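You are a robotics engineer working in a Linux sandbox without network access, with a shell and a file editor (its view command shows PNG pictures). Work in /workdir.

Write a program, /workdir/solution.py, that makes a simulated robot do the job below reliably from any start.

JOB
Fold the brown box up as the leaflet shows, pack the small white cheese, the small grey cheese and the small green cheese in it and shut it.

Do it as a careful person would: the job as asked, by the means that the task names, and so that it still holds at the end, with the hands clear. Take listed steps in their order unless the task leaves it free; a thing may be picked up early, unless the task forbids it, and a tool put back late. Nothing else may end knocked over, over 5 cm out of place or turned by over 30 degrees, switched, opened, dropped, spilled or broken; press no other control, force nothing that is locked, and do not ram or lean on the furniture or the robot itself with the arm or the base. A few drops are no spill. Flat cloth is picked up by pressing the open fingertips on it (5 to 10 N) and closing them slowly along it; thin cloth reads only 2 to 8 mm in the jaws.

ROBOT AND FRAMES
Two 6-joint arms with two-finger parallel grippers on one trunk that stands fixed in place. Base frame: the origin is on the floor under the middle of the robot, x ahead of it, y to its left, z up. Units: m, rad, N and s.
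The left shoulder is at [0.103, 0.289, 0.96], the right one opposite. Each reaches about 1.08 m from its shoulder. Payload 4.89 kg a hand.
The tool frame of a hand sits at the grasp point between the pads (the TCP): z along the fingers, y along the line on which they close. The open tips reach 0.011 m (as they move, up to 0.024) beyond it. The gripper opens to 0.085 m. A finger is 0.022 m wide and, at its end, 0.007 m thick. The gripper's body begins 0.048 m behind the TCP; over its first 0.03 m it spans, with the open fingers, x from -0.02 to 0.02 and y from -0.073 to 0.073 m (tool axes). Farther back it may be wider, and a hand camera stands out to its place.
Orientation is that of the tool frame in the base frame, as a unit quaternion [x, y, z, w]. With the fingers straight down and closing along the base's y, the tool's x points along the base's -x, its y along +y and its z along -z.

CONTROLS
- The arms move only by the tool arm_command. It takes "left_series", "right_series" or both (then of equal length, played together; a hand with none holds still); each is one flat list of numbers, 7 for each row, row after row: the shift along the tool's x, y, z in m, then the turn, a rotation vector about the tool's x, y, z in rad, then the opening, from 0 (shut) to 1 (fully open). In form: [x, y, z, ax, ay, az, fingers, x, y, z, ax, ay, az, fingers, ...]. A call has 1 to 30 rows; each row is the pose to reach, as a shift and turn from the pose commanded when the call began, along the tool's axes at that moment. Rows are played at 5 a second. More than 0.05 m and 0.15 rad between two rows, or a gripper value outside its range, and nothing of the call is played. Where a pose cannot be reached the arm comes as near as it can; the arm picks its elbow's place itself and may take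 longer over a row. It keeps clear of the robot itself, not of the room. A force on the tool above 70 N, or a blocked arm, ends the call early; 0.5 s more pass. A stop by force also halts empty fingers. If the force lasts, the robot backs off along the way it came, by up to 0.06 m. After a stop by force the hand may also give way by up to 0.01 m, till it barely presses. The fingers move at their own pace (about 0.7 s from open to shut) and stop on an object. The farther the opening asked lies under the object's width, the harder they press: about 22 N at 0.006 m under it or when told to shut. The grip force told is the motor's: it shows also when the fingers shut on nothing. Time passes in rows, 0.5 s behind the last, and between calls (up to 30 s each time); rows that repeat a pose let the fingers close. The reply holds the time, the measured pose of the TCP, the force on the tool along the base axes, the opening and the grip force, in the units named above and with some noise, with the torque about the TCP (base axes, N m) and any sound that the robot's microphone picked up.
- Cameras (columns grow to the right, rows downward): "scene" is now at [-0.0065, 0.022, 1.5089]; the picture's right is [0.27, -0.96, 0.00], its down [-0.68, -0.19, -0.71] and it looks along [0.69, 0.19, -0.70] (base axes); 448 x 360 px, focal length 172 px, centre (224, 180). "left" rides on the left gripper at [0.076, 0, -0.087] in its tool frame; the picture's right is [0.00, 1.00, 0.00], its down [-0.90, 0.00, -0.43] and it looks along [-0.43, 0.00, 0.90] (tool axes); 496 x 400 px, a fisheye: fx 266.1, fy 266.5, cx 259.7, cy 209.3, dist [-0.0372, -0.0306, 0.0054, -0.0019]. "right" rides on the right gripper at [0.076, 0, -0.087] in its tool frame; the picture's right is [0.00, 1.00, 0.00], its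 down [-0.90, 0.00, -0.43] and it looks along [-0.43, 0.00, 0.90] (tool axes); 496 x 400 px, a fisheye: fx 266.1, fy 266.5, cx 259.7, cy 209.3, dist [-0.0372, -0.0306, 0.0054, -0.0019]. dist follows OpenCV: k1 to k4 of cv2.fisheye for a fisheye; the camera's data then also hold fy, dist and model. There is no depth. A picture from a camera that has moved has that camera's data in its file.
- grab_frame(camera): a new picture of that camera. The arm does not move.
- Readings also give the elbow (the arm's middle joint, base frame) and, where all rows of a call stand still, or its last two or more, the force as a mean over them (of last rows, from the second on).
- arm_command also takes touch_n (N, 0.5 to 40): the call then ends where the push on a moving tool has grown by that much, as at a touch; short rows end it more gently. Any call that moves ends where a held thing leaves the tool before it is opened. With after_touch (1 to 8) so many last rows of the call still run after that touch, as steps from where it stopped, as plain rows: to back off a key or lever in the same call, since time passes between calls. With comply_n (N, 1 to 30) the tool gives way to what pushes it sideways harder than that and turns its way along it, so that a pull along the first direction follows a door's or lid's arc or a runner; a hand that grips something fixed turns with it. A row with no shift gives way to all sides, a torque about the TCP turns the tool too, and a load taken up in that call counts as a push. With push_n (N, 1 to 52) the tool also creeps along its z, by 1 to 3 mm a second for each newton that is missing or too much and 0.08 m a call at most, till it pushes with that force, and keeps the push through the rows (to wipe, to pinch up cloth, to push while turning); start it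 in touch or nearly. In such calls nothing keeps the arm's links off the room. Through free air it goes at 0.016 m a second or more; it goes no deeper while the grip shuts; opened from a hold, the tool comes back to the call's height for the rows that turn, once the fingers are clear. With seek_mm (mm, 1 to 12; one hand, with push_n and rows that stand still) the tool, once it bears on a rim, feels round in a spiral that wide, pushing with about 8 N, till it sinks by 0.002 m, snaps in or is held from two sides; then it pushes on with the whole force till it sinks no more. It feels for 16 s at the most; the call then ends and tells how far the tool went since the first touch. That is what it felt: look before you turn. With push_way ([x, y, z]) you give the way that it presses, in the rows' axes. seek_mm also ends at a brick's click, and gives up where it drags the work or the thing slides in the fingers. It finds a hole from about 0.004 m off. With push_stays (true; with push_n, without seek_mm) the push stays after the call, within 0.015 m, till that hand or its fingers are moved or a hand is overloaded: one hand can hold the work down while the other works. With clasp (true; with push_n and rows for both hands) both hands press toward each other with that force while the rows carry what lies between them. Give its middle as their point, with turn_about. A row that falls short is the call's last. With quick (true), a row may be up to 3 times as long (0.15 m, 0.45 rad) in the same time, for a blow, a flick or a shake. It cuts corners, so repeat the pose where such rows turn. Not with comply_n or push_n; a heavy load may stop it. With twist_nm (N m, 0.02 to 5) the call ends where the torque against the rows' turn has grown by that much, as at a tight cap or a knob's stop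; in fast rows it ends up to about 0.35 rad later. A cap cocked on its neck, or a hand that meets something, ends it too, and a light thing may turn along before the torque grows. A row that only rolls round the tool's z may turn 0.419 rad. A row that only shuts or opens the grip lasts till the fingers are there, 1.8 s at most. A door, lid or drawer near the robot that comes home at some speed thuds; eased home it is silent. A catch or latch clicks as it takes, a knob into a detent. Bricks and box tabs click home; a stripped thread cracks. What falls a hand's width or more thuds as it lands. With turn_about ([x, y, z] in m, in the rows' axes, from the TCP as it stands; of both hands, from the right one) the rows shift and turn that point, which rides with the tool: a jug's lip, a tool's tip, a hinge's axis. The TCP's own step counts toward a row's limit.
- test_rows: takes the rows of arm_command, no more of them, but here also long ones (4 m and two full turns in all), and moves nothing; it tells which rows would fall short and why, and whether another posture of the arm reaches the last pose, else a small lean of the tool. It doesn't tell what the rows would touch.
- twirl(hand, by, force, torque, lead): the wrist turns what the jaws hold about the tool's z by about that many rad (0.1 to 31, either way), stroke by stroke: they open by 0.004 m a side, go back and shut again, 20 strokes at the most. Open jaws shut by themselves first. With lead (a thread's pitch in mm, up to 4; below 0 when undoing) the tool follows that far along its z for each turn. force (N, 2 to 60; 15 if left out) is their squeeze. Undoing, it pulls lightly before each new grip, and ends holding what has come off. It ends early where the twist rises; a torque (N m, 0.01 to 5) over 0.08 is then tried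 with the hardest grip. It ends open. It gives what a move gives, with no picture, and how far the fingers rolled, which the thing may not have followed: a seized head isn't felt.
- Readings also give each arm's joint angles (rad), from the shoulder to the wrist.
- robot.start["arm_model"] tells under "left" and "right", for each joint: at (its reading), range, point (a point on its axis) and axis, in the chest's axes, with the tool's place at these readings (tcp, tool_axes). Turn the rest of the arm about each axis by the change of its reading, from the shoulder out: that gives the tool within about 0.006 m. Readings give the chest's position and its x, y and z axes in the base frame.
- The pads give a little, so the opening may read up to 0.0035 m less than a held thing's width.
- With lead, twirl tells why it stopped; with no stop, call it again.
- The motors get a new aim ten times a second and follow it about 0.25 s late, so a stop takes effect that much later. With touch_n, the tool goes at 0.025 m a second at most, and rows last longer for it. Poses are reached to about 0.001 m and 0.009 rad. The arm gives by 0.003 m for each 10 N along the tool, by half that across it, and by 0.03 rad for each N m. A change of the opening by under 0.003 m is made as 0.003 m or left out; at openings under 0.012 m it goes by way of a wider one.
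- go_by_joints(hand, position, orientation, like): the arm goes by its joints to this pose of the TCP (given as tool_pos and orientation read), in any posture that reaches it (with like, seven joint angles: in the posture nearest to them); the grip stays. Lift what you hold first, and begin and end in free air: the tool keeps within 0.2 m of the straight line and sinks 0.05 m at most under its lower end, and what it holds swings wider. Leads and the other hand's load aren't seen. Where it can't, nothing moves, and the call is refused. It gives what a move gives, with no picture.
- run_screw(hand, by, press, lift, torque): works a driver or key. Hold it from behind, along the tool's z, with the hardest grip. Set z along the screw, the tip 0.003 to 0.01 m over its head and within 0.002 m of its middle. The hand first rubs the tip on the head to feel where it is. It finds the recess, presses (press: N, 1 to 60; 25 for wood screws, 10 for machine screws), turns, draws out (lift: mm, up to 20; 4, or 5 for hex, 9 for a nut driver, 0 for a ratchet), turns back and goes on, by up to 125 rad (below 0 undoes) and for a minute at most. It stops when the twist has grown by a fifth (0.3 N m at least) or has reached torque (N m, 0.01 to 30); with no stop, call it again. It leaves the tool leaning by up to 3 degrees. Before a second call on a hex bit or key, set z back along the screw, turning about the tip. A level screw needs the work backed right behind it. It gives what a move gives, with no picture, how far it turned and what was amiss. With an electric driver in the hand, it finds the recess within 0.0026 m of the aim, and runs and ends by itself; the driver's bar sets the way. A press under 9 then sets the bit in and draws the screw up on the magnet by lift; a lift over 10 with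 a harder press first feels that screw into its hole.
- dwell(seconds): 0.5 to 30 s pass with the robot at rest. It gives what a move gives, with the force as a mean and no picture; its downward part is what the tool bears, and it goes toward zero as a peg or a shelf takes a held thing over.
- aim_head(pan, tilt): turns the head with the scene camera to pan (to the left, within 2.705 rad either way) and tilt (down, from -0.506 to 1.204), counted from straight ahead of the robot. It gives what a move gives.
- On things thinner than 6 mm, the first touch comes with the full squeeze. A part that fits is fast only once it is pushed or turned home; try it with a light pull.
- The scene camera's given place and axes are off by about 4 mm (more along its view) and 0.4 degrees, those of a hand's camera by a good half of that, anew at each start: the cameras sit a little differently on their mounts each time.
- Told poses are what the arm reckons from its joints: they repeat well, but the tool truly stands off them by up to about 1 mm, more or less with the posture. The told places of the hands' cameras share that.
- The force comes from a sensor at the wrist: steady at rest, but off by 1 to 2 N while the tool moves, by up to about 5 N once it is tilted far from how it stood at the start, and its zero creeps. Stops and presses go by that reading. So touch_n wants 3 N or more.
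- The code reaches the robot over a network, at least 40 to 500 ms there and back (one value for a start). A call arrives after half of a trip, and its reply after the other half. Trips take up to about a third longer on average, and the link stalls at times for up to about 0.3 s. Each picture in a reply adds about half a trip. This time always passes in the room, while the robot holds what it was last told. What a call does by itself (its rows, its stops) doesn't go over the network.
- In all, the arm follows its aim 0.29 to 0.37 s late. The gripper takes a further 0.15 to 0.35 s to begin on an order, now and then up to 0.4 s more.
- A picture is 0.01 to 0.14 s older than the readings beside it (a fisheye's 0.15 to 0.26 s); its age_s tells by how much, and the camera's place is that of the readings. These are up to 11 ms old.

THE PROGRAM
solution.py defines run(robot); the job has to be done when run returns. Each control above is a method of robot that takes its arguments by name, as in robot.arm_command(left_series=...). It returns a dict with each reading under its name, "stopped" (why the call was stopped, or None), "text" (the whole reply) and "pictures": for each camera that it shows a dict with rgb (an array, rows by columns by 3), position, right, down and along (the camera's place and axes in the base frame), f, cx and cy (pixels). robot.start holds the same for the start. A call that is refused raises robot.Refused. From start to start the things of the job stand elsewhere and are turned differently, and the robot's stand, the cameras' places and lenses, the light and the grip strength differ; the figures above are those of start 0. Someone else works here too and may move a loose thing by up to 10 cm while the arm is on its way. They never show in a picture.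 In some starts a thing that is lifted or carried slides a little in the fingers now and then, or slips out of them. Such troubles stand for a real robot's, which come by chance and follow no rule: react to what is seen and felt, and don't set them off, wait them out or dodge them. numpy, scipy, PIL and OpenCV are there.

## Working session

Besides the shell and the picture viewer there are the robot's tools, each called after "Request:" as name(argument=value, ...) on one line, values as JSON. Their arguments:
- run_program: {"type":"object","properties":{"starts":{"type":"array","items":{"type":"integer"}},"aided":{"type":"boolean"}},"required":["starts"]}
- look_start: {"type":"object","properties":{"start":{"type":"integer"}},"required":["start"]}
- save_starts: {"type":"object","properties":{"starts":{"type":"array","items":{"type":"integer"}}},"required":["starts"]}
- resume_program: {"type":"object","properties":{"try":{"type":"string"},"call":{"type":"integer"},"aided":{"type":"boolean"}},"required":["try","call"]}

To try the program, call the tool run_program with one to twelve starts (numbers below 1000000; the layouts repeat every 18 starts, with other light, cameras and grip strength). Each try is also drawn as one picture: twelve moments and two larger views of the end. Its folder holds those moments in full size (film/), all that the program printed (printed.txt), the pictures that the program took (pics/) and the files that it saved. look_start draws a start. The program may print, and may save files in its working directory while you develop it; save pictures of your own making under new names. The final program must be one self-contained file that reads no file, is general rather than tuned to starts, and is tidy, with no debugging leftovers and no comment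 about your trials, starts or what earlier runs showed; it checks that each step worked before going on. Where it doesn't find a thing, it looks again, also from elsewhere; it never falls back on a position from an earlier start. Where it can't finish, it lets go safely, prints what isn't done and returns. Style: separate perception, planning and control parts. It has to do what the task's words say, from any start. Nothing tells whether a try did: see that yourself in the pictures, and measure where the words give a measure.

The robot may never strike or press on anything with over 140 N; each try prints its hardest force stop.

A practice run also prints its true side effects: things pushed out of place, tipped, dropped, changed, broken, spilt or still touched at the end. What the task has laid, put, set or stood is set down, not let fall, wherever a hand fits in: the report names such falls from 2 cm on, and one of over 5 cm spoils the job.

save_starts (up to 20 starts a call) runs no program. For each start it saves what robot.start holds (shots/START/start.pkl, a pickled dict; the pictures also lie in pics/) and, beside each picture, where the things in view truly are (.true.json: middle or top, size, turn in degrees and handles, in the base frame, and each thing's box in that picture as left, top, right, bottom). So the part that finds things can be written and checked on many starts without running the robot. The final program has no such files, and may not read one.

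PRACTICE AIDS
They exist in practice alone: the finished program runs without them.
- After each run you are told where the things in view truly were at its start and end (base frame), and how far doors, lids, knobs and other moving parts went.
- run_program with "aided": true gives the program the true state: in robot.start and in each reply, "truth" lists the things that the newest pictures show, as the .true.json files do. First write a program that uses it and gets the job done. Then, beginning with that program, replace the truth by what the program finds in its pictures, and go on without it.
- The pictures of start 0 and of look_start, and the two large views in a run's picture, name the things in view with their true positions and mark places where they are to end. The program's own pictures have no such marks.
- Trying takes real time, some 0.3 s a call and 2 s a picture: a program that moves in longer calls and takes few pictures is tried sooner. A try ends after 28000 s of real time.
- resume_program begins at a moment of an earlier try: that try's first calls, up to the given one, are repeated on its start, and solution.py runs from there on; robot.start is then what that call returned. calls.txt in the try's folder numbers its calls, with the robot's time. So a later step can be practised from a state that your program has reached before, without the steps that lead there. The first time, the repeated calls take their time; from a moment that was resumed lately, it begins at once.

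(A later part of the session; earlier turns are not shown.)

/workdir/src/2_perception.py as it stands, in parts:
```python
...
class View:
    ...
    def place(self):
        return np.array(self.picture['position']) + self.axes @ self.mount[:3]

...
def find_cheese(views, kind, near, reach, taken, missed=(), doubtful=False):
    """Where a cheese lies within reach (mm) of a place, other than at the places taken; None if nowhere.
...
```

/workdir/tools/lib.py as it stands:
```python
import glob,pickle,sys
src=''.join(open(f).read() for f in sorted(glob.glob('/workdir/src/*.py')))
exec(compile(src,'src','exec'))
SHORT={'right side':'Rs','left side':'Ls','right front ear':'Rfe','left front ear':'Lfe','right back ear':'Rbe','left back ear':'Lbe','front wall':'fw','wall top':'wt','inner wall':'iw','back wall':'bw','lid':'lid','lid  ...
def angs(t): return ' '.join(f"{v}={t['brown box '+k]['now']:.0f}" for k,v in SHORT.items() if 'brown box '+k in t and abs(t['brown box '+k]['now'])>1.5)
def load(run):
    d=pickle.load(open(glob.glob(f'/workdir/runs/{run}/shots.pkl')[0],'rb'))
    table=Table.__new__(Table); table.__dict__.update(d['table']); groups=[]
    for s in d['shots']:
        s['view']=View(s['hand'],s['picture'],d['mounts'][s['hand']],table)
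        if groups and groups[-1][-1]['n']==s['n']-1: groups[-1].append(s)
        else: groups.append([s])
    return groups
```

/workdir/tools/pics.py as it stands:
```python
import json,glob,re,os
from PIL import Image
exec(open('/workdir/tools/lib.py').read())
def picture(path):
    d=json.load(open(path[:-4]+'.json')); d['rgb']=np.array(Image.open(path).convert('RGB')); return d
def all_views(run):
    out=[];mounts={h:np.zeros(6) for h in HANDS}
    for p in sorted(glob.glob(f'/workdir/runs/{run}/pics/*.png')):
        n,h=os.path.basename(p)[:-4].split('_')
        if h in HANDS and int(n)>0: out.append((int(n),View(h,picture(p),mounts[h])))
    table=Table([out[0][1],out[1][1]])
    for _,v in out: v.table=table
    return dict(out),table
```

View /workdir/view/a.png

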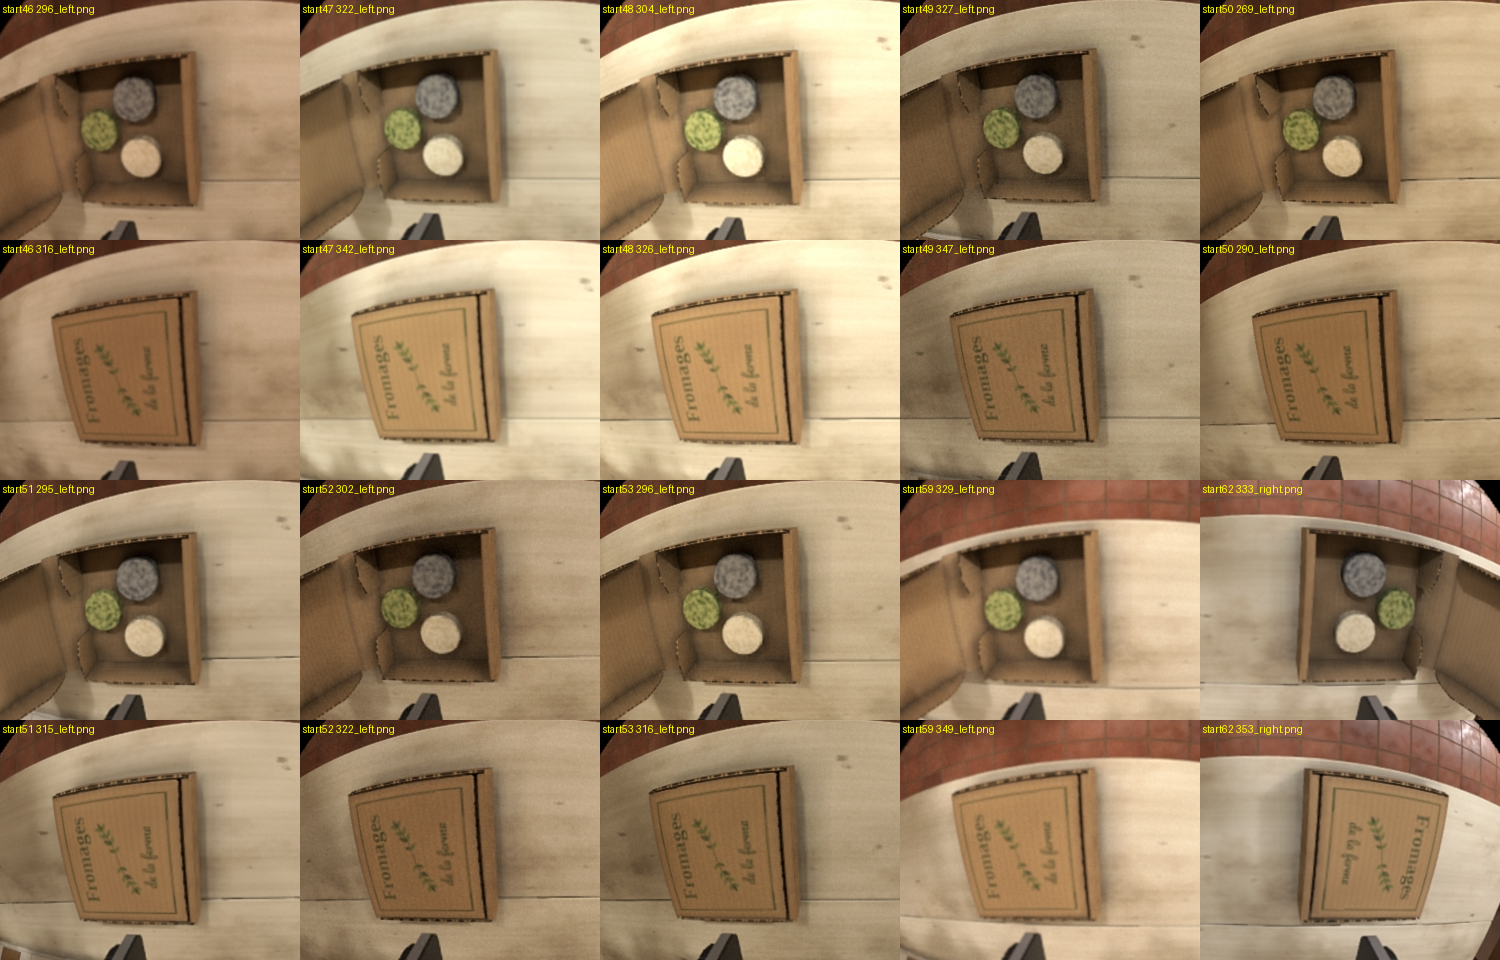

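View /workdir/runs/046_start59/film.png

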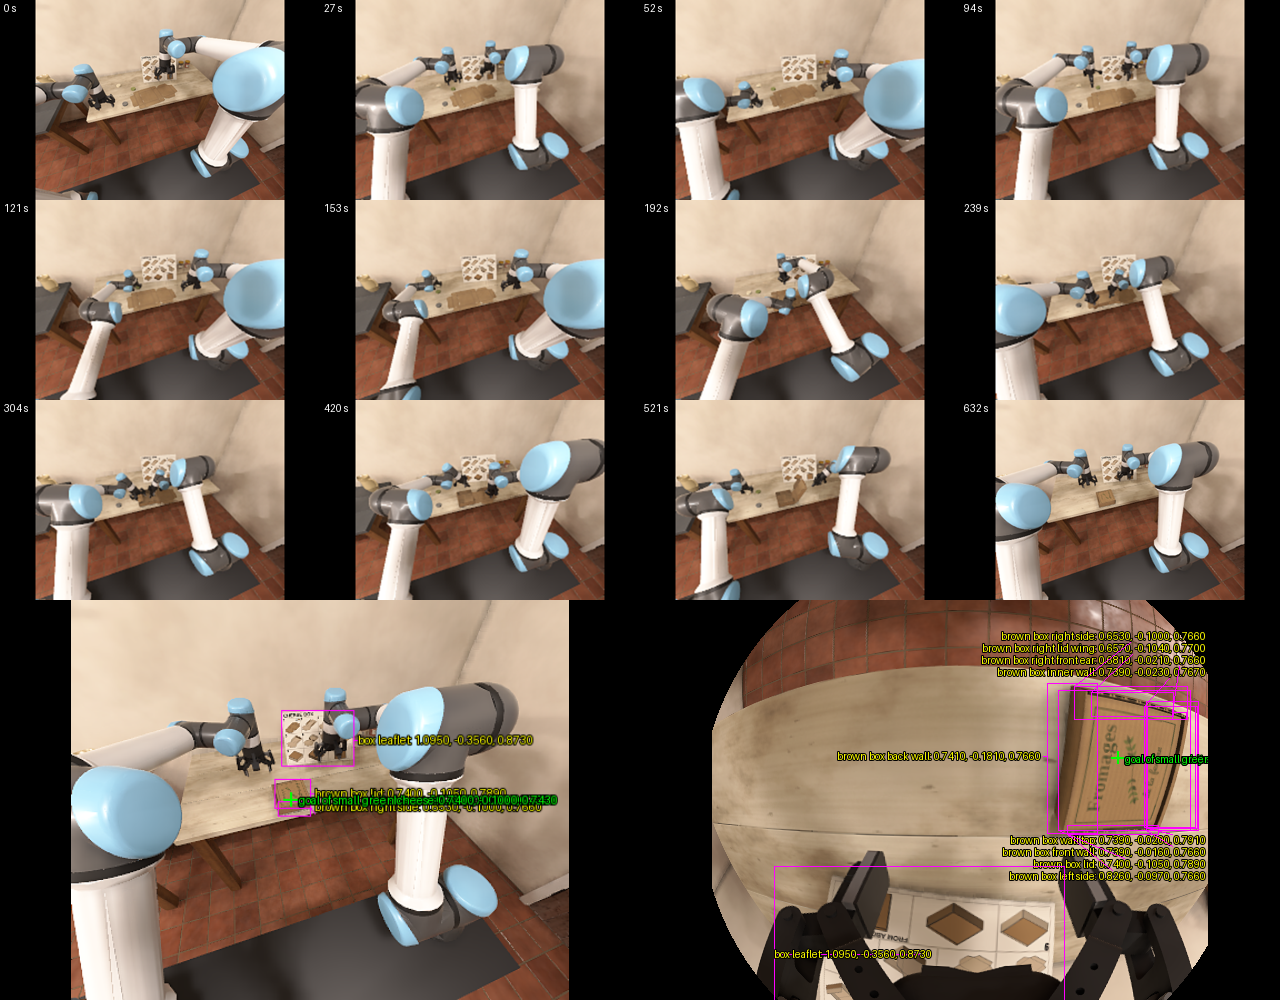

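```bash
cd /workdir && python3 - <<'E'
exec(open('/workdir/tools/pics.py').read())
for r in ('046_start59','046_start62'):
    V,table=all_views(r); out=[]
    for n,v in V.items():
        if n>110: break
        p=find_cheese([v],'green',np.array([table.front+0.25,0]),600,[])
        if p is not None: out.append(f"{n}{'*' if v.place[2]<0.97 else ''}:({p[0]:.3f},{p[1]:.3f})")
    print(r,' '.join(out))
E
```

```text
046_start59 6:(0.941,0.006) 7:(0.944,0.004) 10:(0.942,0.002) 14:(0.942,0.006) 18:(0.941,0.004) 19:(0.943,0.004) 23*:(0.939,0.006) 41*:(0.941,0.006) 51:(0.947,-0.053) 52:(0.949,-0.054) 63:(0.948,-0.055) 67:(0.949,-0.050) 70:(0.947,-0.053) 72:(0.950,-0.053) 76*:(0.948,-0.052)
046_start62 2:(0.990,0.111) 5:(0.988,0.112) 6:(0.988,0.111) 10:(0.993,0.118) 14:(0.997,0.111) 17:(0.991,0.113) 21*:(0.987,0.116) 40:(0.991,0.113) 52:(0.993,0.115) 55:(0.989,0.111) 56:(0.993,0.108) 59:(0.990,0.111) 63*:(0.990,0.113) 78*:(0.986,0.116) 97:(0.963,0.031) 98:(0.964,0.031) 102*:(0.966,0.033)
```

Request:
run_program(starts=[54,55,56,57,58,60,61,63])

```text
start 54: the program ran to its end; ended at 561 s after 281 calls; force stops 0; side effects: none; picture: runs/047_start54/film.png
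truly, at the start (base frame, m): brown box middle [0.849, 0.042, 0.741], turned 164.0 degrees; small white cheese middle [0.683, 0.216, 0.749], turned -79.0 degrees; brown box inside top [0.848, 0.04, 0.743], turned 164.0 degrees; small grey cheese middle [0.802, 0.312, 0.749], turned 140.0 degrees; small green cheese middle [0.935, 0.286, 0.749], turned -61.0 degrees; brown box right lid wing middle [0.693, -0.132, 0.741], turned to 0.0 degrees (shut 90.0, open 0.0); brown box right back ear middle [0.713, -0.029, 0.741], turned to 0.0 degrees (shut 90.0, open 0.0); brown box lid middle [0.791, -0.157, 0.741], turned to 0.0 degrees (shut 90.0, open 0.0); brown box back wall middle [0.819, -0.06, 0.741], turned to -0.0 degrees (shut 90.0, open 0.0); brown box lid flap middle [0.764, -0.25, 0.741], turned to 0.0 degrees (shut 90.0, open 0.0); brown box right side middle [0.742, 0.073, 0.741], turned to 0.0 degrees (shut 90.0, open 0.0); brown box left lid wing middle [0.887, -0.188, 0.741], turned to 0.0 degrees (shut 90.0, open 0.0); brown box left back ear middle [0.926, -0.091, 0.741], turned to 0.0 degrees (shut 90.0, open 0.0); brown box right front ear middle [0.772, 0.176, 0.741], turned to -0.0 degrees (shut 90.0, open 0.0); brown box left side middle [0.955, 0.011, 0.741], turned to 0.0 degrees (shut 90.0, open 0.0); brown box front wall middle [0.878, 0.144, 0.741], turned to -0.0 degrees (shut 90.0, open 0.0)
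truly, at the end (base frame, m): brown box middle [0.738, -0.098, 0.741], turned 179.0 degrees; brown box inside top [0.738, -0.099, 0.743], turned 179.0 degrees; brown box wall top middle [0.739, -0.019, 0.791], turned to 89.0 degrees (shut 90.0, open 0.0); brown box front wall middle [0.739, -0.016, 0.766], turned to 89.4 degrees (shut 90.0, open 0.0); brown box lid flap middle [0.739, -0.027, 0.768], turned to 86.1 degrees (shut 90.0, open 0.0); brown box inner wall middle [0.739, -0.023, 0.766], turned to 90.4 degrees (shut 90.0, open 0.0); brown box right front ear middle [0.682, -0.018, 0.766], turned to 89.6 degrees (shut 90.0, open 0.0); brown box lid middle [0.738, -0.105, 0.789], turned to 93.4 degrees (shut 90.0, open 0.0); brown box back wall middle [0.737, -0.18, 0.766], turned to 87.4 degrees (shut 90.0, open 0.0); brown box right lid wing middle [0.656, -0.101, 0.77], turned to 88.7 degrees (shut 90.0, open 0.0); brown box right side middle [0.651, -0.096, 0.766], turned to 89.5 degrees (shut 90.0, open 0.0); brown box left side middle [0.825, -0.099, 0.766], turned to 89.4 degrees (shut 90.0, open 0.0)
truly, parts that move: brown box right lid wing turns from 90 (shut) to 0 (open) degrees: 0 at the start, 0 to 154.6 on the way, 88.7 at the end; brown box right back ear turns from 90 (shut) to 0 (open) degrees: 0 at the start, -44.5 to 165.1 on the way, 89.4 at the end; brown box lid turns from 90 (shut) to 0 (open) degrees: 0 at the start, -0.4 to 93.4 on the way, 93.4 at the end; brown box back wall turns from 90 (shut) to 0 (open) degrees: -0 at the start, -1.4 to 90.6 on the way, 87.4 at the end; brown box lid flap turns from 90 (shut) to 0 (open) degrees: 0 at the start, 0 to 99.9 on the way, 86.1 at the end; brown box right side turns from 90 (shut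) to 0 (open) degrees: 0 at the start, 0 to 151 on the way, 89.5 at the end; brown box left lid wing turns from 90 (shut) to 0 (open) degrees: 0 at the start, 0 to 149.4 on the way, 87.8 at the end; brown box left back ear turns from 90 (shut) to 0 (open) degrees: 0 at the start, -27.8 to 158.7 on the way, 89.4 at the end
The box is folded, packed and shut.

start 55: the program ran to its end; ended at 533 s after 270 calls; force stops 0; side effects: cheese ash was dropped, not set down; small grey cheese was let fall 5 cm into its place; picture: runs/047_start55/film.png
truly, at the start (base frame, m): brown box middle [0.817, -0.061, 0.741], turned -175.0 degrees; small white cheese middle [0.675, 0.325, 0.749], turned 68.0 degrees; brown box inside top [0.818, -0.063, 0.743], turned -175.0 degrees; small grey cheese middle [0.921, 0.363, 0.749], turned 90.0 degrees; small green cheese middle [0.927, 0.251, 0.749], turned 88.0 degrees; brown box right back ear middle [0.716, -0.176, 0.741], turned to 0.0 degrees (shut 90.0, open 0.0); brown box right lid wing middle [0.735, -0.279, 0.741], turned to 0.0 degrees (shut 90.0, open 0.0); brown box right side middle [0.707, -0.071, 0.741], turned to 0.0 degrees (shut 90.0, open 0.0); brown box back wall middle [0.827, -0.167, 0.741], turned to -0.0 degrees (shut 90.0, open 0.0); brown box lid middle [0.835, -0.268, 0.741], turned to 0.0 degrees (shut 90.0, open 0.0); brown box lid flap middle [0.844, -0.364, 0.741], turned to 0.0 degrees (shut 90.0, open 0.0); brown box right front ear middle [0.697, 0.036, 0.741], turned to -0.0 degrees (shut 90.0, open 0.0); brown box left lid wing middle [0.936, -0.262, 0.741], turned to 0.0 degrees (shut 90.0, open 0.0); brown box left back ear middle [0.937, -0.157, 0.741],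 turned to 0.0 degrees (shut 90.0, open 0.0); brown box front wall middle [0.808, 0.045, 0.741], turned to -0.0 degrees (shut 90.0, open 0.0); brown box left side middle [0.928, -0.051, 0.741], turned to 0.0 degrees (shut 90.0, open 0.0)
truly, at the end (base frame, m): brown box middle [0.739, -0.095, 0.741], turned 179.0 degrees; brown box wall top middle [0.74, -0.017, 0.791], turned to 87.7 degrees (shut 90.0, open 0.0); brown box lid flap middle [0.74, -0.025, 0.769], turned to 86.4 degrees (shut 90.0, open 0.0); brown box front wall middle [0.74, -0.013, 0.766], turned to 89.4 degrees (shut 90.0, open 0.0); brown box inner wall middle [0.74, -0.02, 0.767], turned to 91.6 degrees (shut 90.0, open 0.0); brown box right front ear middle [0.683, -0.016, 0.766], turned to 89.6 degrees (shut 90.0, open 0.0); brown box lid middle [0.739, -0.102, 0.79], turned to 93.1 degrees (shut 90.0, open 0.0); brown box back wall middle [0.738, -0.178, 0.766], turned to 87.4 degrees (shut 90.0, open 0.0); brown box right lid wing middle [0.656, -0.098, 0.771], turned to 87.9 degrees (shut 90.0, open 0.0); brown box right side middle [0.652, -0.094, 0.766], turned to 89.3 degrees (shut 90.0, open 0.0); brown box left lid wing middle [0.822, -0.101, 0.771], turned to 87.8 degrees (shut 90.0, open 0.0); brown box left side middle [0.826, -0.097, 0.766], turned to 89.3 degrees (shut 90.0, open 0.0)
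truly, parts that move: brown box right back ear turns from 90 (shut) to 0 (open) degrees: 0 at the start, -35.8 to 170.4 on the way, 89.4 at the end; brown box right lid wing turns from 90 (shut) to 0 (open) degrees: 0 at the start, 0 to 152.6 on the way, 87.9 at the end; brown box right side turns from 90 (shut) to 0 (open) degrees: 0 at the start, 0 to 148.8 on the way, 89.3 at the end; brown box back wall turns from 90 (shut) to 0 (open) degrees: -0 at the start, -1.2 to 90.5 on the way, 87.4 at the end; brown box lid turns from 90 (shut) to 0 (open) degrees: 0 at the start, -0.4 to 93.1 on the way, 93.1 at the end; brown box lid flap turns from 90 (shut) to 0 (open) degrees: 0 at the start, 0 to 98.7 on the way, 86.4 at the end; brown box right front ear turns from 90 (shut) to 0 (open) degrees: -0 at the start, -35.8 to 151.2 on the way, 89.6 at the end; brown box left lid wing turns from 90 (shut) to 0 (open) degrees: 0 at the start, 0 to 148.8 on the way, 87.8 at the end
Setback: the jaws missed the grey cheese.
Setback: a pose is out of reach.
The left hand cannot back off.
The box is folded, packed and shut.

start 56: the program ran to its end; ended at 555 s after 298 calls; force stops 0; side effects: none; picture: runs/047_start56/film.png
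truly, at the start (base frame, m): brown box middle [0.837, -0.155, 0.741], turned -162.0 degrees; small white cheese middle [0.724, 0.049, 0.749], turned 84.0 degrees; brown box inside top [0.837, -0.157, 0.743], turned -162.0 degrees; small grey cheese middle [0.865, 0.132, 0.749], turned -65.0 degrees; small green cheese middle [0.829, 0.232, 0.749], turned -26.0 degrees; brown box right back ear middle [0.765, -0.291, 0.741], turned to 0.0 degrees (shut 90.0, open 0.0); brown box right side middle [0.731, -0.19, 0.741], turned to 0.0 degrees (shut 90.0, open 0.0); brown box right lid wing middle [0.808, -0.387, 0.741], turned to 0.0 degrees (shut 90.0, open 0.0); brown box right front ear middle [0.698, -0.088, 0.741], turned to -0.0 degrees (shut 90.0, open 0.0); brown box back wall middle [0.87, -0.256, 0.741], turned to -0.0 degrees (shut 90.0, open 0.0); brown box lid middle [0.902, -0.352, 0.741], turned to 0.0 degrees (shut 90.0, open 0.0); brown box front wall middle [0.803, -0.054, 0.741], turned to -0.0 degrees (shut 90.0, open 0.0); brown box inner wall middle [0.786, -0.002, 0.741], turned to 0.0 degrees (shut 90.0, open 0.0); brown box wall top middle [0.795, -0.028, 0.741], turned to -0.0 degrees (shut 90.0, open 0.0); brown box left back ear middle [0.976, -0.221, 0.741], turned to 0.0 degrees (shut 90.0, open 0.0); brown box left side middle [0.942, -0.12, 0.741], turned to 0.0 degrees (shut 90.0, open 0.0)
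truly, at the end (base frame, m): brown box middle [0.741, -0.098, 0.741], turned 179.0 degrees; brown box wall top middle [0.741, -0.019, 0.791], turned to 88.7 degrees (shut 90.0, open 0.0); brown box lid flap middle [0.741, -0.028, 0.77], turned to 86.8 degrees (shut 90.0, open 0.0); brown box front wall middle [0.741, -0.016, 0.766], turned to 89.4 degrees (shut 90.0, open 0.0); brown box inner wall middle [0.741, -0.023, 0.767], turned to 90.5 degrees (shut 90.0, open 0.0); brown box right front ear middle [0.684, -0.019, 0.766], turned to 89.6 degrees (shut 90.0, open 0.0); brown box lid middle [0.741, -0.105, 0.79], turned to 92.7 degrees (shut 90.0, open 0.0); brown box back wall middle [0.74, -0.181, 0.766], turned to 87.4 degrees (shut 90.0, open 0.0); brown box right lid wing middle [0.658, -0.101, 0.771], turned to 87.8 degrees (shut 90.0, open 0.0); brown box right side middle [0.654, -0.097, 0.766], turned to 89.3 degrees (shut 90.0, open 0.0); brown box left side middle [0.827, -0.099, 0.766], turned to 89.3 degrees (shut 90.0, open 0.0); box leaflet middle [1.122, -0.176, 0.873], turned -85.0 degrees
truly, parts that move: brown box right back ear turns from 90 (shut) to 0 (open) degrees: 0 at the start, -55 to 167.1 on the way, 89.4 at the end; brown box right side turns from 90 (shut) to 0 (open) degrees: 0 at the start, 0 to 153.7 on the way, 89.3 at the end; brown box right lid wing turns from 90 (shut) to 0 (open) degrees: 0 at the start, 0 to 153.5 on the way, 87.8 at the end; brown box right front ear turns from 90 (shut) to 0 (open) degrees: -0 at the start, -55 to 149.5 on the way, 89.6 at the end; brown box back wall turns from 90 (shut) to 0 (open) degrees: -0 at the start, -1.5 to 90.6 on the way, 87.4 at the end; brown box lid turns from 90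 (shut) to 0 (open) degrees: 0 at the start, -0.5 to 92.7 on the way, 92.7 at the end; brown box front wall turns from 90 (shut) to 0 (open) degrees: -0 at the start, -0.2 to 90.5 on the way, 89.4 at the end; brown box inner wall turns from 90 (shut) to 0 (open) degrees: 0 at the start, 0 to 128 on the way, 90.5 at the end
Setback: the jaws missed the grey cheese.
The box is folded, packed and shut.

start 57: the program ran to its end; ended at 660 s after 316 calls; force stops 0; side effects: none; picture: runs/047_start57/film.png
truly, at the start (base frame, m): brown box middle [0.73, 0.013, 0.741], turned -164.0 degrees; small white cheese middle [0.652, 0.215, 0.749], turned 48.0 degrees; brown box inside top [0.73, 0.011, 0.743], turned -164.0 degrees; small grey cheese middle [0.952, 0.074, 0.749], turned 24.0 degrees; small green cheese middle [0.915, 0.205, 0.749], turned -173.0 degrees; brown box right back ear middle [0.653, -0.12, 0.741], turned to 0.0 degrees (shut 90.0, open 0.0); brown box right lid wing middle [0.692, -0.217, 0.741], turned to 0.0 degrees (shut 90.0, open 0.0); brown box right side middle [0.623, -0.018, 0.741], turned to 0.0 degrees (shut 90.0, open 0.0); brown box back wall middle [0.76, -0.089, 0.741], turned to -0.0 degrees (shut 90.0, open 0.0); brown box lid middle [0.788, -0.186, 0.741], turned to 0.0 degrees (shut 90.0, open 0.0); brown box inner wall middle [0.685, 0.168, 0.741], turned to 0.0 degrees (shut 90.0, open 0.0); brown box wall top middle [0.692, 0.142, 0.741], turned to -0.0 degrees (shut 90.0, open 0.0); brown box right front ear middle [0.593, 0.085, 0.741], turned to -0.0 degrees (shut 90.0, open 0.0); brown box lid flap middle [0.815, -0.279, 0.741], turned to 0.0 degrees (shut 90.0, open 0.0); brown box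 front wall middle [0.7, 0.115, 0.741], turned to -0.0 degrees (shut 90.0, open 0.0); brown box left back ear middle [0.866, -0.057, 0.741], turned to 0.0 degrees (shut 90.0, open 0.0)
truly, at the end (base frame, m): brown box middle [0.734, -0.093, 0.741], turned -180.0 degrees; brown box wall top middle [0.734, -0.014, 0.791], turned to 87.9 degrees (shut 90.0, open 0.0); brown box lid flap middle [0.734, -0.022, 0.771], turned to 87.1 degrees (shut 90.0, open 0.0); brown box front wall middle [0.734, -0.011, 0.766], turned to 89.4 degrees (shut 90.0, open 0.0); brown box inner wall middle [0.734, -0.018, 0.767], turned to 91.3 degrees (shut 90.0, open 0.0); brown box right front ear middle [0.676, -0.014, 0.766], turned to 89.6 degrees (shut 90.0, open 0.0); brown box lid middle [0.734, -0.1, 0.791], turned to 92.5 degrees (shut 90.0, open 0.0); brown box back wall middle [0.734, -0.175, 0.766], turned to 87.4 degrees (shut 90.0, open 0.0); brown box right lid wing middle [0.651, -0.097, 0.772], turned to 87.7 degrees (shut 90.0, open 0.0); brown box right side middle [0.647, -0.093, 0.766], turned to 89.2 degrees (shut 90.0, open 0.0); brown box left side middle [0.821, -0.092, 0.766], turned to 89.2 degrees (shut 90.0, open 0.0)
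truly, parts that move: brown box right back ear turns from 90 (shut) to 0 (open) degrees: 0 at the start, -28.5 to 166.7 on the way, 89.4 at the end; brown box right lid wing turns from 90 (shut) to 0 (open) degrees: 0 at the start, 0 to 150.1 on the way, 87.7 at the end; brown box right side turns from 90 (shut) to 0 (open) degrees: 0 at the start, 0 to 147 on the way, 89.2 at the end; brown box back wall turns from 90 (shut) to 0 (open) degrees: -0 at the start, -1.3 to 90.6 on the way, 87.4 at the end; brown box lid turns from 90 (shut) to 0 (open) degrees: 0 at the start, -0.4 to 92.5 on the way, 92.5 at the end; brown box inner wall turns from 90 (shut) to 0 (open) degrees: 0 at the start, 0 to 129.3 on the way, 91.3 at the end; brown box wall top turns from 90 (shut) to 0 (open) degrees: -0 at the start, -0 to 92.2 on the way, 87.9 at the end; brown box right front ear turns from 90 (shut) to 0 (open) degrees: -0 at the start, -28.5 to 148.8 on the way, 89.6 at the end
Setback: the cheese slipped out of the jaws.
Setback: the cheese slipped out of the jaws.
Setback: the jaws missed the green cheese.
The box is folded, packed and shut.

start 58: the program ran to its end; ended at 543 s after 265 calls; force stops 0; side effects: none; picture: runs/047_start58/film.png
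truly, at the start (base frame, m): brown box middle [0.752, -0.058, 0.741], turned -158.0 degrees; small white cheese middle [0.761, 0.202, 0.749], turned -169.0 degrees; brown box inside top [0.753, -0.06, 0.743], turned -158.0 degrees; small grey cheese middle [0.884, 0.177, 0.749], turned 57.0 degrees; small green cheese middle [0.76, 0.314, 0.749], turned -148.0 degrees; brown box right side middle [0.649, -0.101, 0.741], turned to 0.0 degrees (shut 90.0, open 0.0); brown box right front ear middle [0.608, -0.001, 0.741], turned to -0.0 degrees (shut 90.0, open 0.0); brown box right back ear middle [0.69, -0.199, 0.741], turned to 0.0 degrees (shut 90.0, open 0.0); brown box front wall middle [0.711, 0.04, 0.741], turned to -0.0 degrees (shut 90.0, open 0.0); brown box wall top middle [0.701, 0.066, 0.741], turned to -0.0 degrees (shut 90.0, open 0.0); brown box inner wall middle [0.69, 0.091, 0.741], turned to 0.0 degrees (shut 90.0, open 0.0); brown box back wall middle [0.793, -0.157, 0.741], turned to -0.0 degrees (shut 90.0, open 0.0); brown box right lid wing middle [0.739, -0.291, 0.741], turned to 0.0 degrees (shut 90.0, open 0.0); brown box lid middle [0.831, -0.25, 0.741], turned to 0.0 degrees (shut 90.0, open 0.0); brown box left side middle [0.855, -0.016, 0.741], turned to 0.0 degrees (shut 90.0, open 0.0); brown box left front ear middle [0.814, 0.083, 0.741], turned to -0.0 degrees (shut 90.0, open 0.0)
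truly, at the end (base frame, m): brown box middle [0.735, -0.093, 0.741], turned 179.0 degrees; brown box inside top [0.735, -0.094, 0.743], turned 179.0 degrees; brown box wall top middle [0.737, -0.014, 0.791], turned to 88.7 degrees (shut 90.0, open 0.0); brown box front wall middle [0.737, -0.011, 0.766], turned to 89.4 degrees (shut 90.0, open 0.0); brown box lid flap middle [0.737, -0.022, 0.769], turned to 86.2 degrees (shut 90.0, open 0.0); brown box inner wall middle [0.737, -0.018, 0.767], turned to 90.7 degrees (shut 90.0, open 0.0); brown box lid middle [0.735, -0.1, 0.79], turned to 93.2 degrees (shut 90.0, open 0.0); brown box back wall middle [0.734, -0.175, 0.766], turned to 87.4 degrees (shut 90.0, open 0.0); brown box right back ear middle [0.675, -0.17, 0.766], turned to 89.4 degrees (shut 90.0, open 0.0); brown box right lid wing middle [0.653, -0.095, 0.771], turned to 87.8 degrees (shut 90.0, open 0.0); brown box right side middle [0.649, -0.091, 0.766], turned to 89.3 degrees (shut 90.0, open 0.0); brown box left side middle [0.822, -0.094, 0.766], turned to 89.3 degrees (shut 90.0, open 0.0); box leaflet middle [1.088, -0.043, 0.873], turned -84.0 degrees
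truly, parts that move: brown box right side turns from 90 (shut) to 0 (open) degrees: 0 at the start, 0 to 146.2 on the way, 89.3 at the end; brown box right front ear turns from 90 (shut) to 0 (open) degrees: -0 at the start, -27.8 to 150.5 on the way, 89.6 at the end; brown box right back ear turns from 90 (shut) to 0 (open) degrees: 0 at the start, -27.7 to 163.8 on the way, 89.4 at the end; brown box front wall turns from 90 (shut) to 0 (open) degrees: -0 at the start, -0.1 to 90.6 on the way, 89.4 at the end; brown box wall top turns from 90 (shut) to 0 (open) degrees: -0 at the start, -0 to 93.2 on the way, 88.7 at the end; brown box inner wall turns from 90 (shut) to 0 (open) degrees: 0 at the start, 0 to 128.9 on the way, 90.7 at the end; brown box back wall turns from 90 (shut) to 0 (open) degrees: -0 at the start, -1.8 to 90.6 on the way, 87.4 at the end; brown box right lid wing turns from 90 (shut) to 0 (open) degrees: 0 at the start, 0 to 150.3 on the way, 87.8 at the end
The box is folded, packed and shut.

start 60: the program ran to its end; ended at 519 s after 264 calls; force stops 0; side effects: none; picture: runs/047_start60/film.png
truly, at the start (base frame, m): brown box middle [0.756, -0.168, 0.741], turned -177.0 degrees; small white cheese middle [0.747, 0.215, 0.749], turned -67.0 degrees; brown box inside top [0.757, -0.169, 0.743], turned -177.0 degrees; small grey cheese middle [0.832, 0.158, 0.749], turned 162.0 degrees; small green cheese middle [1.048, 0.081, 0.749], turned 65.0 degrees; brown box right back ear middle [0.651, -0.279, 0.741], turned to 0.0 degrees (shut 90.0, open 0.0); brown box right lid wing middle [0.667, -0.383, 0.741], turned to 0.0 degrees (shut 90.0, open 0.0); brown box back wall middle [0.762, -0.274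, 0.741], turned to -0.0 degrees (shut 90.0, open 0.0); brown box right side middle [0.645, -0.174, 0.741], turned to 0.0 degrees (shut 90.0, open 0.0); brown box lid middle [0.767, -0.375, 0.741], turned to 0.0 degrees (shut 90.0, open 0.0); brown box lid flap middle [0.773, -0.471, 0.741], turned to 0.0 degrees (shut 90.0, open 0.0); brown box left back ear middle [0.873, -0.267, 0.741], turned to 0.0 degrees (shut 90.0, open 0.0); brown box left lid wing middle [0.868, -0.372, 0.741], turned to 0.0 degrees (shut 90.0, open 0.0); brown box right front ear middle [0.64, -0.066, 0.741], turned to -0.0 degrees (shut 90.0, open 0.0); brown box left side middle [0.867, -0.162, 0.741], turned to 0.0 degrees (shut 90.0, open 0.0); brown box front wall middle [0.751, -0.062, 0.741], turned to -0.0 degrees (shut 90.0, open 0.0)
truly, at the end (base frame, m): brown box middle [0.736, -0.097, 0.741], turned 180.0 degrees; brown box inside top [0.736, -0.099, 0.743], turned 180.0 degrees; brown box wall top middle [0.736, -0.018, 0.791], turned to 86.6 degrees (shut 90.0, open 0.0); brown box front wall middle [0.736, -0.015, 0.766], turned to 89.4 degrees (shut 90.0, open 0.0); brown box lid flap middle [0.736, -0.027, 0.768], turned to 85.9 degrees (shut 90.0, open 0.0); brown box inner wall middle [0.736, -0.022, 0.767], turned to 92.8 degrees (shut 90.0, open 0.0); brown box right front ear middle [0.679, -0.018, 0.766], turned to 89.6 degrees (shut 90.0, open 0.0); brown box lid middle [0.736, -0.104, 0.789], turned to 93.5 degrees (shut 90.0, open 0.0); brown box back wall middle [0.736, -0.18, 0.766], turned to 87.4 degrees (shut 90.0, open 0.0); brown box right lid wing middle [0.653, -0.101, 0.77], turned to 87.8 degrees (shut 90.0, open 0.0); brown box right side middle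 [0.649, -0.097, 0.766], turned to 89.4 degrees (shut 90.0, open 0.0); brown box left side middle [0.823, -0.097, 0.766], turned to 89.4 degrees (shut 90.0, open 0.0); box leaflet middle [1.033, -0.207, 0.873], turned -93.0 degrees
truly, parts that move: brown box right back ear turns from 90 (shut) to 0 (open) degrees: 0 at the start, -28.4 to 163 on the way, 89.4 at the end; brown box right lid wing turns from 90 (shut) to 0 (open) degrees: 0 at the start, 0 to 150 on the way, 87.8 at the end; brown box back wall turns from 90 (shut) to 0 (open) degrees: -0 at the start, -1.3 to 90.5 on the way, 87.4 at the end; brown box right side turns from 90 (shut) to 0 (open) degrees: 0 at the start, 0 to 147 on the way, 89.4 at the end; brown box lid turns from 90 (shut) to 0 (open) degrees: 0 at the start, -0.4 to 93.5 on the way, 93.5 at the end; brown box lid flap turns from 90 (shut) to 0 (open) degrees: 0 at the start, 0 to 99.5 on the way, 85.9 at the end; brown box left back ear turns from 90 (shut) to 0 (open) degrees: 0 at the start, -23.5 to 159.3 on the way, 89.4 at the end; brown box left lid wing turns from 90 (shut) to 0 (open) degrees: 0 at the start, 0 to 149.7 on the way, 87.8 at the end
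The box is folded, packed and shut.

start 61: the program ran to its end; ended at 512 s after 263 calls; force stops 0; side effects: none; picture: runs/047_start61/film.png
truly, at the start (base frame, m): brown box middle [0.837, -0.118, 0.741], turned 162.0 degrees; small white cheese middle [0.701, 0.189, 0.749], turned 138.0 degrees; brown box inside top [0.836, -0.12, 0.743], turned 162.0 degrees; small grey cheese middle [0.86, 0.137, 0.749], turned 77.0 degrees; small green cheese middle [0.828, 0.267, 0.749], turned -87.0 degrees; brown box right lid wing middle [0.676, -0.287, 0.741], turned to 0.0 degrees (shut 90.0, open 0.0); brown box lid middle [0.773, -0.315, 0.741], turned to 0.0 degrees (shut 90.0, open 0.0); brown box lid flap middle [0.744, -0.407, 0.741], turned to 0.0 degrees (shut 90.0, open 0.0); brown box right back ear middle [0.699, -0.185, 0.741], turned to 0.0 degrees (shut 90.0, open 0.0); brown box back wall middle [0.804, -0.219, 0.741], turned to -0.0 degrees (shut 90.0, open 0.0); brown box left lid wing middle [0.868, -0.349, 0.741], turned to 0.0 degrees (shut 90.0, open 0.0); brown box left back ear middle [0.91, -0.253, 0.741], turned to 0.0 degrees (shut 90.0, open 0.0); brown box right side middle [0.731, -0.084, 0.741], turned to 0.0 degrees (shut 90.0, open 0.0); brown box left side middle [0.943, -0.152, 0.741], turned to 0.0 degrees (shut 90.0, open 0.0); brown box right front ear middle [0.764, 0.018, 0.741], turned to -0.0 degrees (shut 90.0, open 0.0); brown box front wall middle [0.869, -0.017, 0.741], turned to -0.0 degrees (shut 90.0, open 0.0)
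truly, at the end (base frame, m): brown box middle [0.739, -0.096, 0.741], turned -180.0 degrees; brown box inside top [0.739, -0.097, 0.743], turned -180.0 degrees; brown box wall top middle [0.739, -0.017, 0.791], turned to 88.2 degrees (shut 90.0, open 0.0); brown box front wall middle [0.739, -0.014, 0.766], turned to 89.4 degrees (shut 90.0, open 0.0); brown box lid flap middle [0.739, -0.025, 0.768], turned to 85.9 degrees (shut 90.0, open 0.0); brown box inner wall middle [0.739, -0.021, 0.767], turned to 91.4 degrees (shut 90.0, open 0.0); brown box right front ear middle [0.681, -0.017, 0.766], turned to 89.6 degrees (shut 90.0, open 0.0); brown box lid middle [0.739, -0.103, 0.789], turned to 93.3 degrees (shut 90.0, open 0.0); brown box back wall middle [0.739, -0.178, 0.766], turned to 87.4 degrees (shut 90.0, open 0.0); brown box right back ear middle [0.68, -0.174, 0.766], turned to 89.4 degrees (shut 90.0, open 0.0); brown box right lid wing middle [0.657, -0.1, 0.77], turned to 88.7 degrees (shut 90.0, open 0.0); brown box right side middle [0.652, -0.096, 0.766], turned to 89.4 degrees (shut 90.0, open 0.0); brown box left side middle [0.826, -0.096, 0.766], turned to 89.4 degrees (shut 90.0, open 0.0); box leaflet middle [1.143, -0.267, 0.873], turned -83.0 degrees
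truly, parts that move: brown box right lid wing turns from 90 (shut) to 0 (open) degrees: 0 at the start, 0 to 155 on the way, 88.7 at the end; brown box lid turns from 90 (shut) to 0 (open) degrees: 0 at the start, -0.4 to 93.3 on the way, 93.3 at the end; brown box lid flap turns from 90 (shut) to 0 (open) degrees: 0 at the start, 0 to 98.3 on the way, 85.9 at the end; brown box right back ear turns from 90 (shut) to 0 (open) degrees: 0 at the start, -46.7 to 163.9 on the way, 89.4 at the end; brown box back wall turns from 90 (shut) to 0 (open) degrees: -0 at the start, -1.2 to 90.6 on the way, 87.4 at the end; brown box left lid wing turns from 90 (shut) to 0 (open) degrees: 0 at the start, 0 to 151.9 on the way, 87.8 at the end; brown box left back ear turns from 90 (shut) to 0 (open) degrees: 0 at the start, -26.6 to 158.7 on the way, 89.4 at the end; brown box right side turns from 90 (shut) to 0 (open) degrees: 0 at the start, 0 to 151.5 on the way, 89.4 at the end
The box is folded, packed and shut.

start 63: the program ran to its end; ended at 512 s after 269 calls; force stops 0; side effects: none; picture: runs/047_start63/film.png
truly, at the start (base frame, m): brown box middle [0.774, -0.073, 0.741], turned 166.0 degrees; small white cheese middle [0.976, 0.031, 0.749], turned -178.0 degrees; brown box inside top [0.773, -0.074, 0.743], turned 166.0 degrees; small grey cheese middle [0.963, 0.202, 0.749], turned 137.0 degrees; small green cheese middle [0.746, 0.209, 0.749], turned 149.0 degrees; brown box lid middle [0.724, -0.274, 0.741], turned to 0.0 degrees (shut 90.0, open 0.0); brown box lid flap middle [0.701, -0.367, 0.741], turned to 0.0 degrees (shut 90.0, open 0.0); brown box right lid wing middle [0.626, -0.253, 0.741], turned to 0.0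 degrees (shut 90.0, open 0.0); brown box left lid wing middle [0.821, -0.301, 0.741], turned to 0.0 degrees (shut 90.0, open 0.0); brown box back wall middle [0.748, -0.176, 0.741], turned to -0.0 degrees (shut 90.0, open 0.0); brown box right back ear middle [0.641, -0.149, 0.741], turned to 0.0 degrees (shut 90.0, open 0.0); brown box left back ear middle [0.856, -0.202, 0.741], turned to 0.0 degrees (shut 90.0, open 0.0); brown box right side middle [0.666, -0.046, 0.741], turned to 0.0 degrees (shut 90.0, open 0.0); brown box left side middle [0.882, -0.099, 0.741], turned to 0.0 degrees (shut 90.0, open 0.0); brown box right front ear middle [0.692, 0.058, 0.741], turned to -0.0 degrees (shut 90.0, open 0.0); box leaflet middle [1.102, -0.294, 0.873], turned -71.0 degrees
truly, at the end (base frame, m): brown box middle [0.736, -0.093, 0.741], turned 178.0 degrees; brown box inside top [0.736, -0.094, 0.743], turned 178.0 degrees; brown box wall top middle [0.739, -0.014, 0.791], turned to 87.9 degrees (shut 90.0, open 0.0); brown box front wall middle [0.739, -0.011, 0.766], turned to 89.4 degrees (shut 90.0, open 0.0); brown box lid flap middle [0.738, -0.022, 0.769], turned to 86.1 degrees (shut 90.0, open 0.0); brown box inner wall middle [0.738, -0.018, 0.767], turned to 91.5 degrees (shut 90.0, open 0.0); brown box right front ear middle [0.681, -0.013, 0.766], turned to 89.6 degrees (shut 90.0, open 0.0); brown box lid middle [0.736, -0.1, 0.79], turned to 93.3 degrees (shut 90.0, open 0.0); brown box back wall middle [0.734, -0.175, 0.766], turned to 87.4 degrees (shut 90.0, open 0.0); brown box right lid wing middle [0.653, -0.094, 0.771], turned to 87.8 degrees (shut 90.0, open 0.0); brown box right side middle [0.65, -0.09, 0.766], turned to 89.3 degrees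 (shut 90.0, open 0.0); brown box left side middle [0.823, -0.095, 0.766], turned to 89.3 degrees (shut 90.0, open 0.0); box leaflet middle [1.102, -0.294, 0.873], turned -71.0 degrees
truly, parts that move: brown box lid turns from 90 (shut) to 0 (open) degrees: 0 at the start, -0.4 to 93.3 on the way, 93.3 at the end; brown box lid flap turns from 90 (shut) to 0 (open) degrees: 0 at the start, 0 to 97.7 on the way, 86.1 at the end; brown box right lid wing turns from 90 (shut) to 0 (open) degrees: 0 at the start, 0 to 152.8 on the way, 87.8 at the end; brown box left lid wing turns from 90 (shut) to 0 (open) degrees: 0 at the start, 0 to 149.8 on the way, 87.8 at the end; brown box back wall turns from 90 (shut) to 0 (open) degrees: -0 at the start, -1.4 to 90.6 on the way, 87.4 at the end; brown box right back ear turns from 90 (shut) to 0 (open) degrees: 0 at the start, -28 to 163 on the way, 89.4 at the end; brown box left back ear turns from 90 (shut) to 0 (open) degrees: 0 at the start, -23.1 to 162.9 on the way, 89.4 at the end; brown box right side turns from 90 (shut) to 0 (open) degrees: 0 at the start, 0 to 146.9 on the way, 89.3 at the end
The box is folded, packed and shut.
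```

```bash
cd /workdir && python3 - <<'E'
exec(open('/workdir/tools/pics.py').read())
V,table=all_views('047_start55'); out=[]; print(table.__dict__)
for n,v in V.items():
    if 30<n<200: continue
    p=find_cheese([v],'grey',np.array([table.front+0.25,0]),600,[])
    out.append(f"{n}{v.hand[0]}{'*' if v.place[2]<0.97 else ''}"+(f":({p[0]:.3f},{p[1]:.3f})" if p is not None else ''))
print(' '.join(out))
E
awk '{printf "%s:%s:%s ", $1,$2,substr($4,1,1)}' runs/047_start55/calls.txt | tr ' ' '\n' | sed -n 195,250p | tr '\n' ' '; ls runs/047_start55
```

```text
{'front': np.float64(0.6339999999999999), 'left': np.float64(0.5549999999999999), 'right': np.float64(-0.6479)}
2l 3r 6l:(0.921,0.366) 7r 10l:(0.917,0.363) 11r 14l 15r 17l:(0.921,0.367) 18r 21l:(0.921,0.367) 22r 213l:(0.921,0.367) 214r 226l:(0.922,0.367) 228l*:(0.922,0.366) 242l:(0.921,0.367) 244l*:(0.921,0.366) 259l:(0.971,0.335) 262l:(0.971,0.334) 263r 265l*:(0.971,0.333) 276l:(0.709,-0.051) 279l* 290l:(0.709,-0.051) 311l 312r
195:398.6:a 196:400.4:a 197:402.1:a 198:403.9:a 199:407.1:a 200:408.1:a 201:409.8:a 202:411.6:a 203:412.8:a 204:414.9:a 205:415.1:g 206:418.6:a 207:418.8:g 208:420.1:a 209:421.6:a 210:423.6:a 211:425.4:a 212:427.0:a 213:429.0:a 214:430.6:a 215:432.6:a 216:434.3:a 217:436.1:a 218:437.5:a 219:439.7:a 220:442.9:a 221:443.1:g 222:448.5:a 223:448.7:g 224:448.9:g 225:452.5:a 226:452.6:g 227:454.5:a 228:456.1:a 229:457.8:a 230:459.6:a 231:463.2:a 232:464.2:a 233:465.2:a 234:466.2:a 235:467.2:a 236:469.6:a 237:469.8:g 238:472.9:a 239:473.1:g 240:475.0:a 241:476.5:a 242:478.5:a 243:480.3:a 244:484.9:a 245:485.8:a 246:487.6:a 247:489.2:a 248:490.4:a 249:494.4:a 250:494.5:g calls.txt
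film
film.png
pics
printed.txt
solution.py
```

```bash
cd /workdir && cat > solution.py <<'E'
def run(robot):
    print(robot.start['text'])
    for rows in ([0,0,-0.1,0,0,0,0.6],[0,0,0.05,0,0,0,0.6]):
        print(robot.test_rows(left_series=rows)['text'])
E
```

```text
(no output)
```

Request:
resume_program(try="047_start55", call=231)

```text
start 55: the program ran to its end; ended at 464 s after 2 calls; force stops 0; side effects: cheese ash is still touched; picture: runs/048_start55/film.png
truly, at the start (base frame, m): brown box middle [0.817, -0.061, 0.741], turned -175.0 degrees; small white cheese middle [0.675, 0.325, 0.749], turned 68.0 degrees; brown box inside top [0.818, -0.063, 0.743], turned -175.0 degrees; small grey cheese middle [0.921, 0.363, 0.749], turned 90.0 degrees; small green cheese middle [0.927, 0.251, 0.749], turned 88.0 degrees; brown box right back ear middle [0.716, -0.176, 0.741], turned to 0.0 degrees (shut 90.0, open 0.0); brown box right lid wing middle [0.735, -0.279, 0.741], turned to 0.0 degrees (shut 90.0, open 0.0); brown box right side middle [0.707, -0.071, 0.741], turned to 0.0 degrees (shut 90.0, open 0.0); brown box back wall middle [0.827, -0.167, 0.741], turned to -0.0 degrees (shut 90.0, open 0.0); brown box lid middle [0.835, -0.268, 0.741], turned to 0.0 degrees (shut 90.0, open 0.0); brown box lid flap middle [0.844, -0.364, 0.741], turned to 0.0 degrees (shut 90.0, open 0.0); brown box right front ear middle [0.697, 0.036, 0.741], turned to -0.0 degrees (shut 90.0, open 0.0); brown box left lid wing middle [0.936, -0.262, 0.741], turned to 0.0 degrees (shut 90.0, open 0.0); brown box left back ear middle [0.937, -0.157, 0.741], turned to 0.0 degrees (shut 90.0, open 0.0); brown box front wall middle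 [0.808, 0.045, 0.741], turned to -0.0 degrees (shut 90.0, open 0.0); brown box left side middle [0.928, -0.051, 0.741], turned to 0.0 degrees (shut 90.0, open 0.0)
truly, at the end (base frame, m): brown box middle [0.739, -0.094, 0.741], turned 179.0 degrees; small white cheese middle [0.782, -0.085, 0.752], turned 76.0 degrees; brown box inside top [0.739, -0.096, 0.743], turned 179.0 degrees; small grey cheese middle [0.704, -0.084, 0.808], turned 95.0 degrees; small green cheese middle [0.927, 0.251, 0.749], turned 88.0 degrees; brown box right side middle [0.652, -0.092, 0.766], turned to 89.3 degrees (shut 90.0, open 0.0); brown box wall top middle [0.74, -0.015, 0.791], turned to 88.0 degrees (shut 90.0, open 0.0); brown box right front ear middle [0.683, -0.014, 0.766], turned to 89.6 degrees (shut 90.0, open 0.0); brown box inner wall middle [0.74, -0.019, 0.767], turned to 91.2 degrees (shut 90.0, open 0.0); brown box front wall middle [0.74, -0.012, 0.766], turned to 89.4 degrees (shut 90.0, open 0.0); brown box right back ear middle [0.678, -0.167, 0.766], turned to 97.6 degrees (shut 90.0, open 0.0); brown box left front ear middle [0.798, -0.016, 0.766], turned to 89.6 degrees (shut 90.0, open 0.0); brown box back wall middle [0.737, -0.194, 0.758], turned to 40.9 degrees (shut 90.0, open 0.0); brown box left side middle [0.825, -0.095, 0.766], turned to 89.3 degrees (shut 90.0, open 0.0); brown box lid flap middle [0.735, -0.295, 0.919], turned to 46.7 degrees (shut 90.0, open 0.0); brown box left back ear middle [0.797, -0.173, 0.766], turned to 89.6 degrees (shut 90.0, open 0.0)
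truly, parts that move: brown box right back ear turns from 90 (shut) to 0 (open) degrees: 0 at the start, -35.8 to 170.4 on the way, 97.6 at the end; brown box right lid wing turns from 90 (shut) to 0 (open) degrees: 0 at the start, 0 to 152.6 on the way, 88.3 at the end; brown box right side turns from 90 (shut) to 0 (open) degrees: 0 at the start, 0 to 148.8 on the way, 89.3 at the end; brown box back wall turns from 90 (shut) to 0 (open) degrees: -0 at the start, -1.2 to 90.5 on the way, 40.9 at the end; brown box lid turns from 90 (shut) to 0 (open) degrees: 0 at the start, -0.4 to 37.6 on the way, 14.5 at the end; brown box lid flap turns from 90 (shut) to 0 (open) degrees: 0 at the start, 0 to 97 on the way, 46.7 at the end; brown box right front ear turns from 90 (shut) to 0 (open) degrees: -0 at the start, -35.8 to 151.2 on the way, 89.6 at the end; brown box left lid wing turns from 90 (shut) to 0 (open) degrees: 0 at the start, 0 to 148.8 on the way, 85.9 at the end
clock: 463.2
left_tool_pos: [0.7002, -0.084, 0.8246]
left_orientation: [0.009, 0.994, 0.001, 0.105]
left_ft_force: [-0.6, 1.1, -1.9]
left_moment: [-0.15, -0.1, -0.07]
left_finger_gap: 0.052
left_finger_force: 1.9
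left_joint angles: [0.534, 0.866, 0.0, 1.216, 2.262, 1.677, 0.504]
left_elbow: [0.3348, 0.2489, 1.2351]
right_tool_pos: [0.6581, -0.2, 0.9908]
right_orientation: [0.001, 0.994, 0.0, 0.105]
right_ft_force: [-1.5, -0.5, -0.3]
right_moment: [0.04, -0.2, 0.0]
right_finger_gap: 0.0851
right_finger_force: 0.1
right_joint angles: [0.154, 0.284, 0.0, 1.71, 2.203, 1.604, 0.152]
right_elbow: [0.1771, -0.395, 1.3679]
left joints allow a turn about the tool's z of: [3.491, -2.443]
chest position: [-0.0, -0.0, 0.96]
chest axes: [[1.0, -0.0001, 0.0], [0.0001, 1.0, 0.0], [0.0, 0.0, 1.0]]
head pan, tilt: [0.133, 0.822]
every row is in reach
left hand would fall short: row 1 (row 1: the arm would meet the other arm; short by 0.02 m and 0.0 rad; no clear posture reaches the last pose from here; it does with the tool turned by [-0.262, 0.0, -0.052] rad about the base axes)
```

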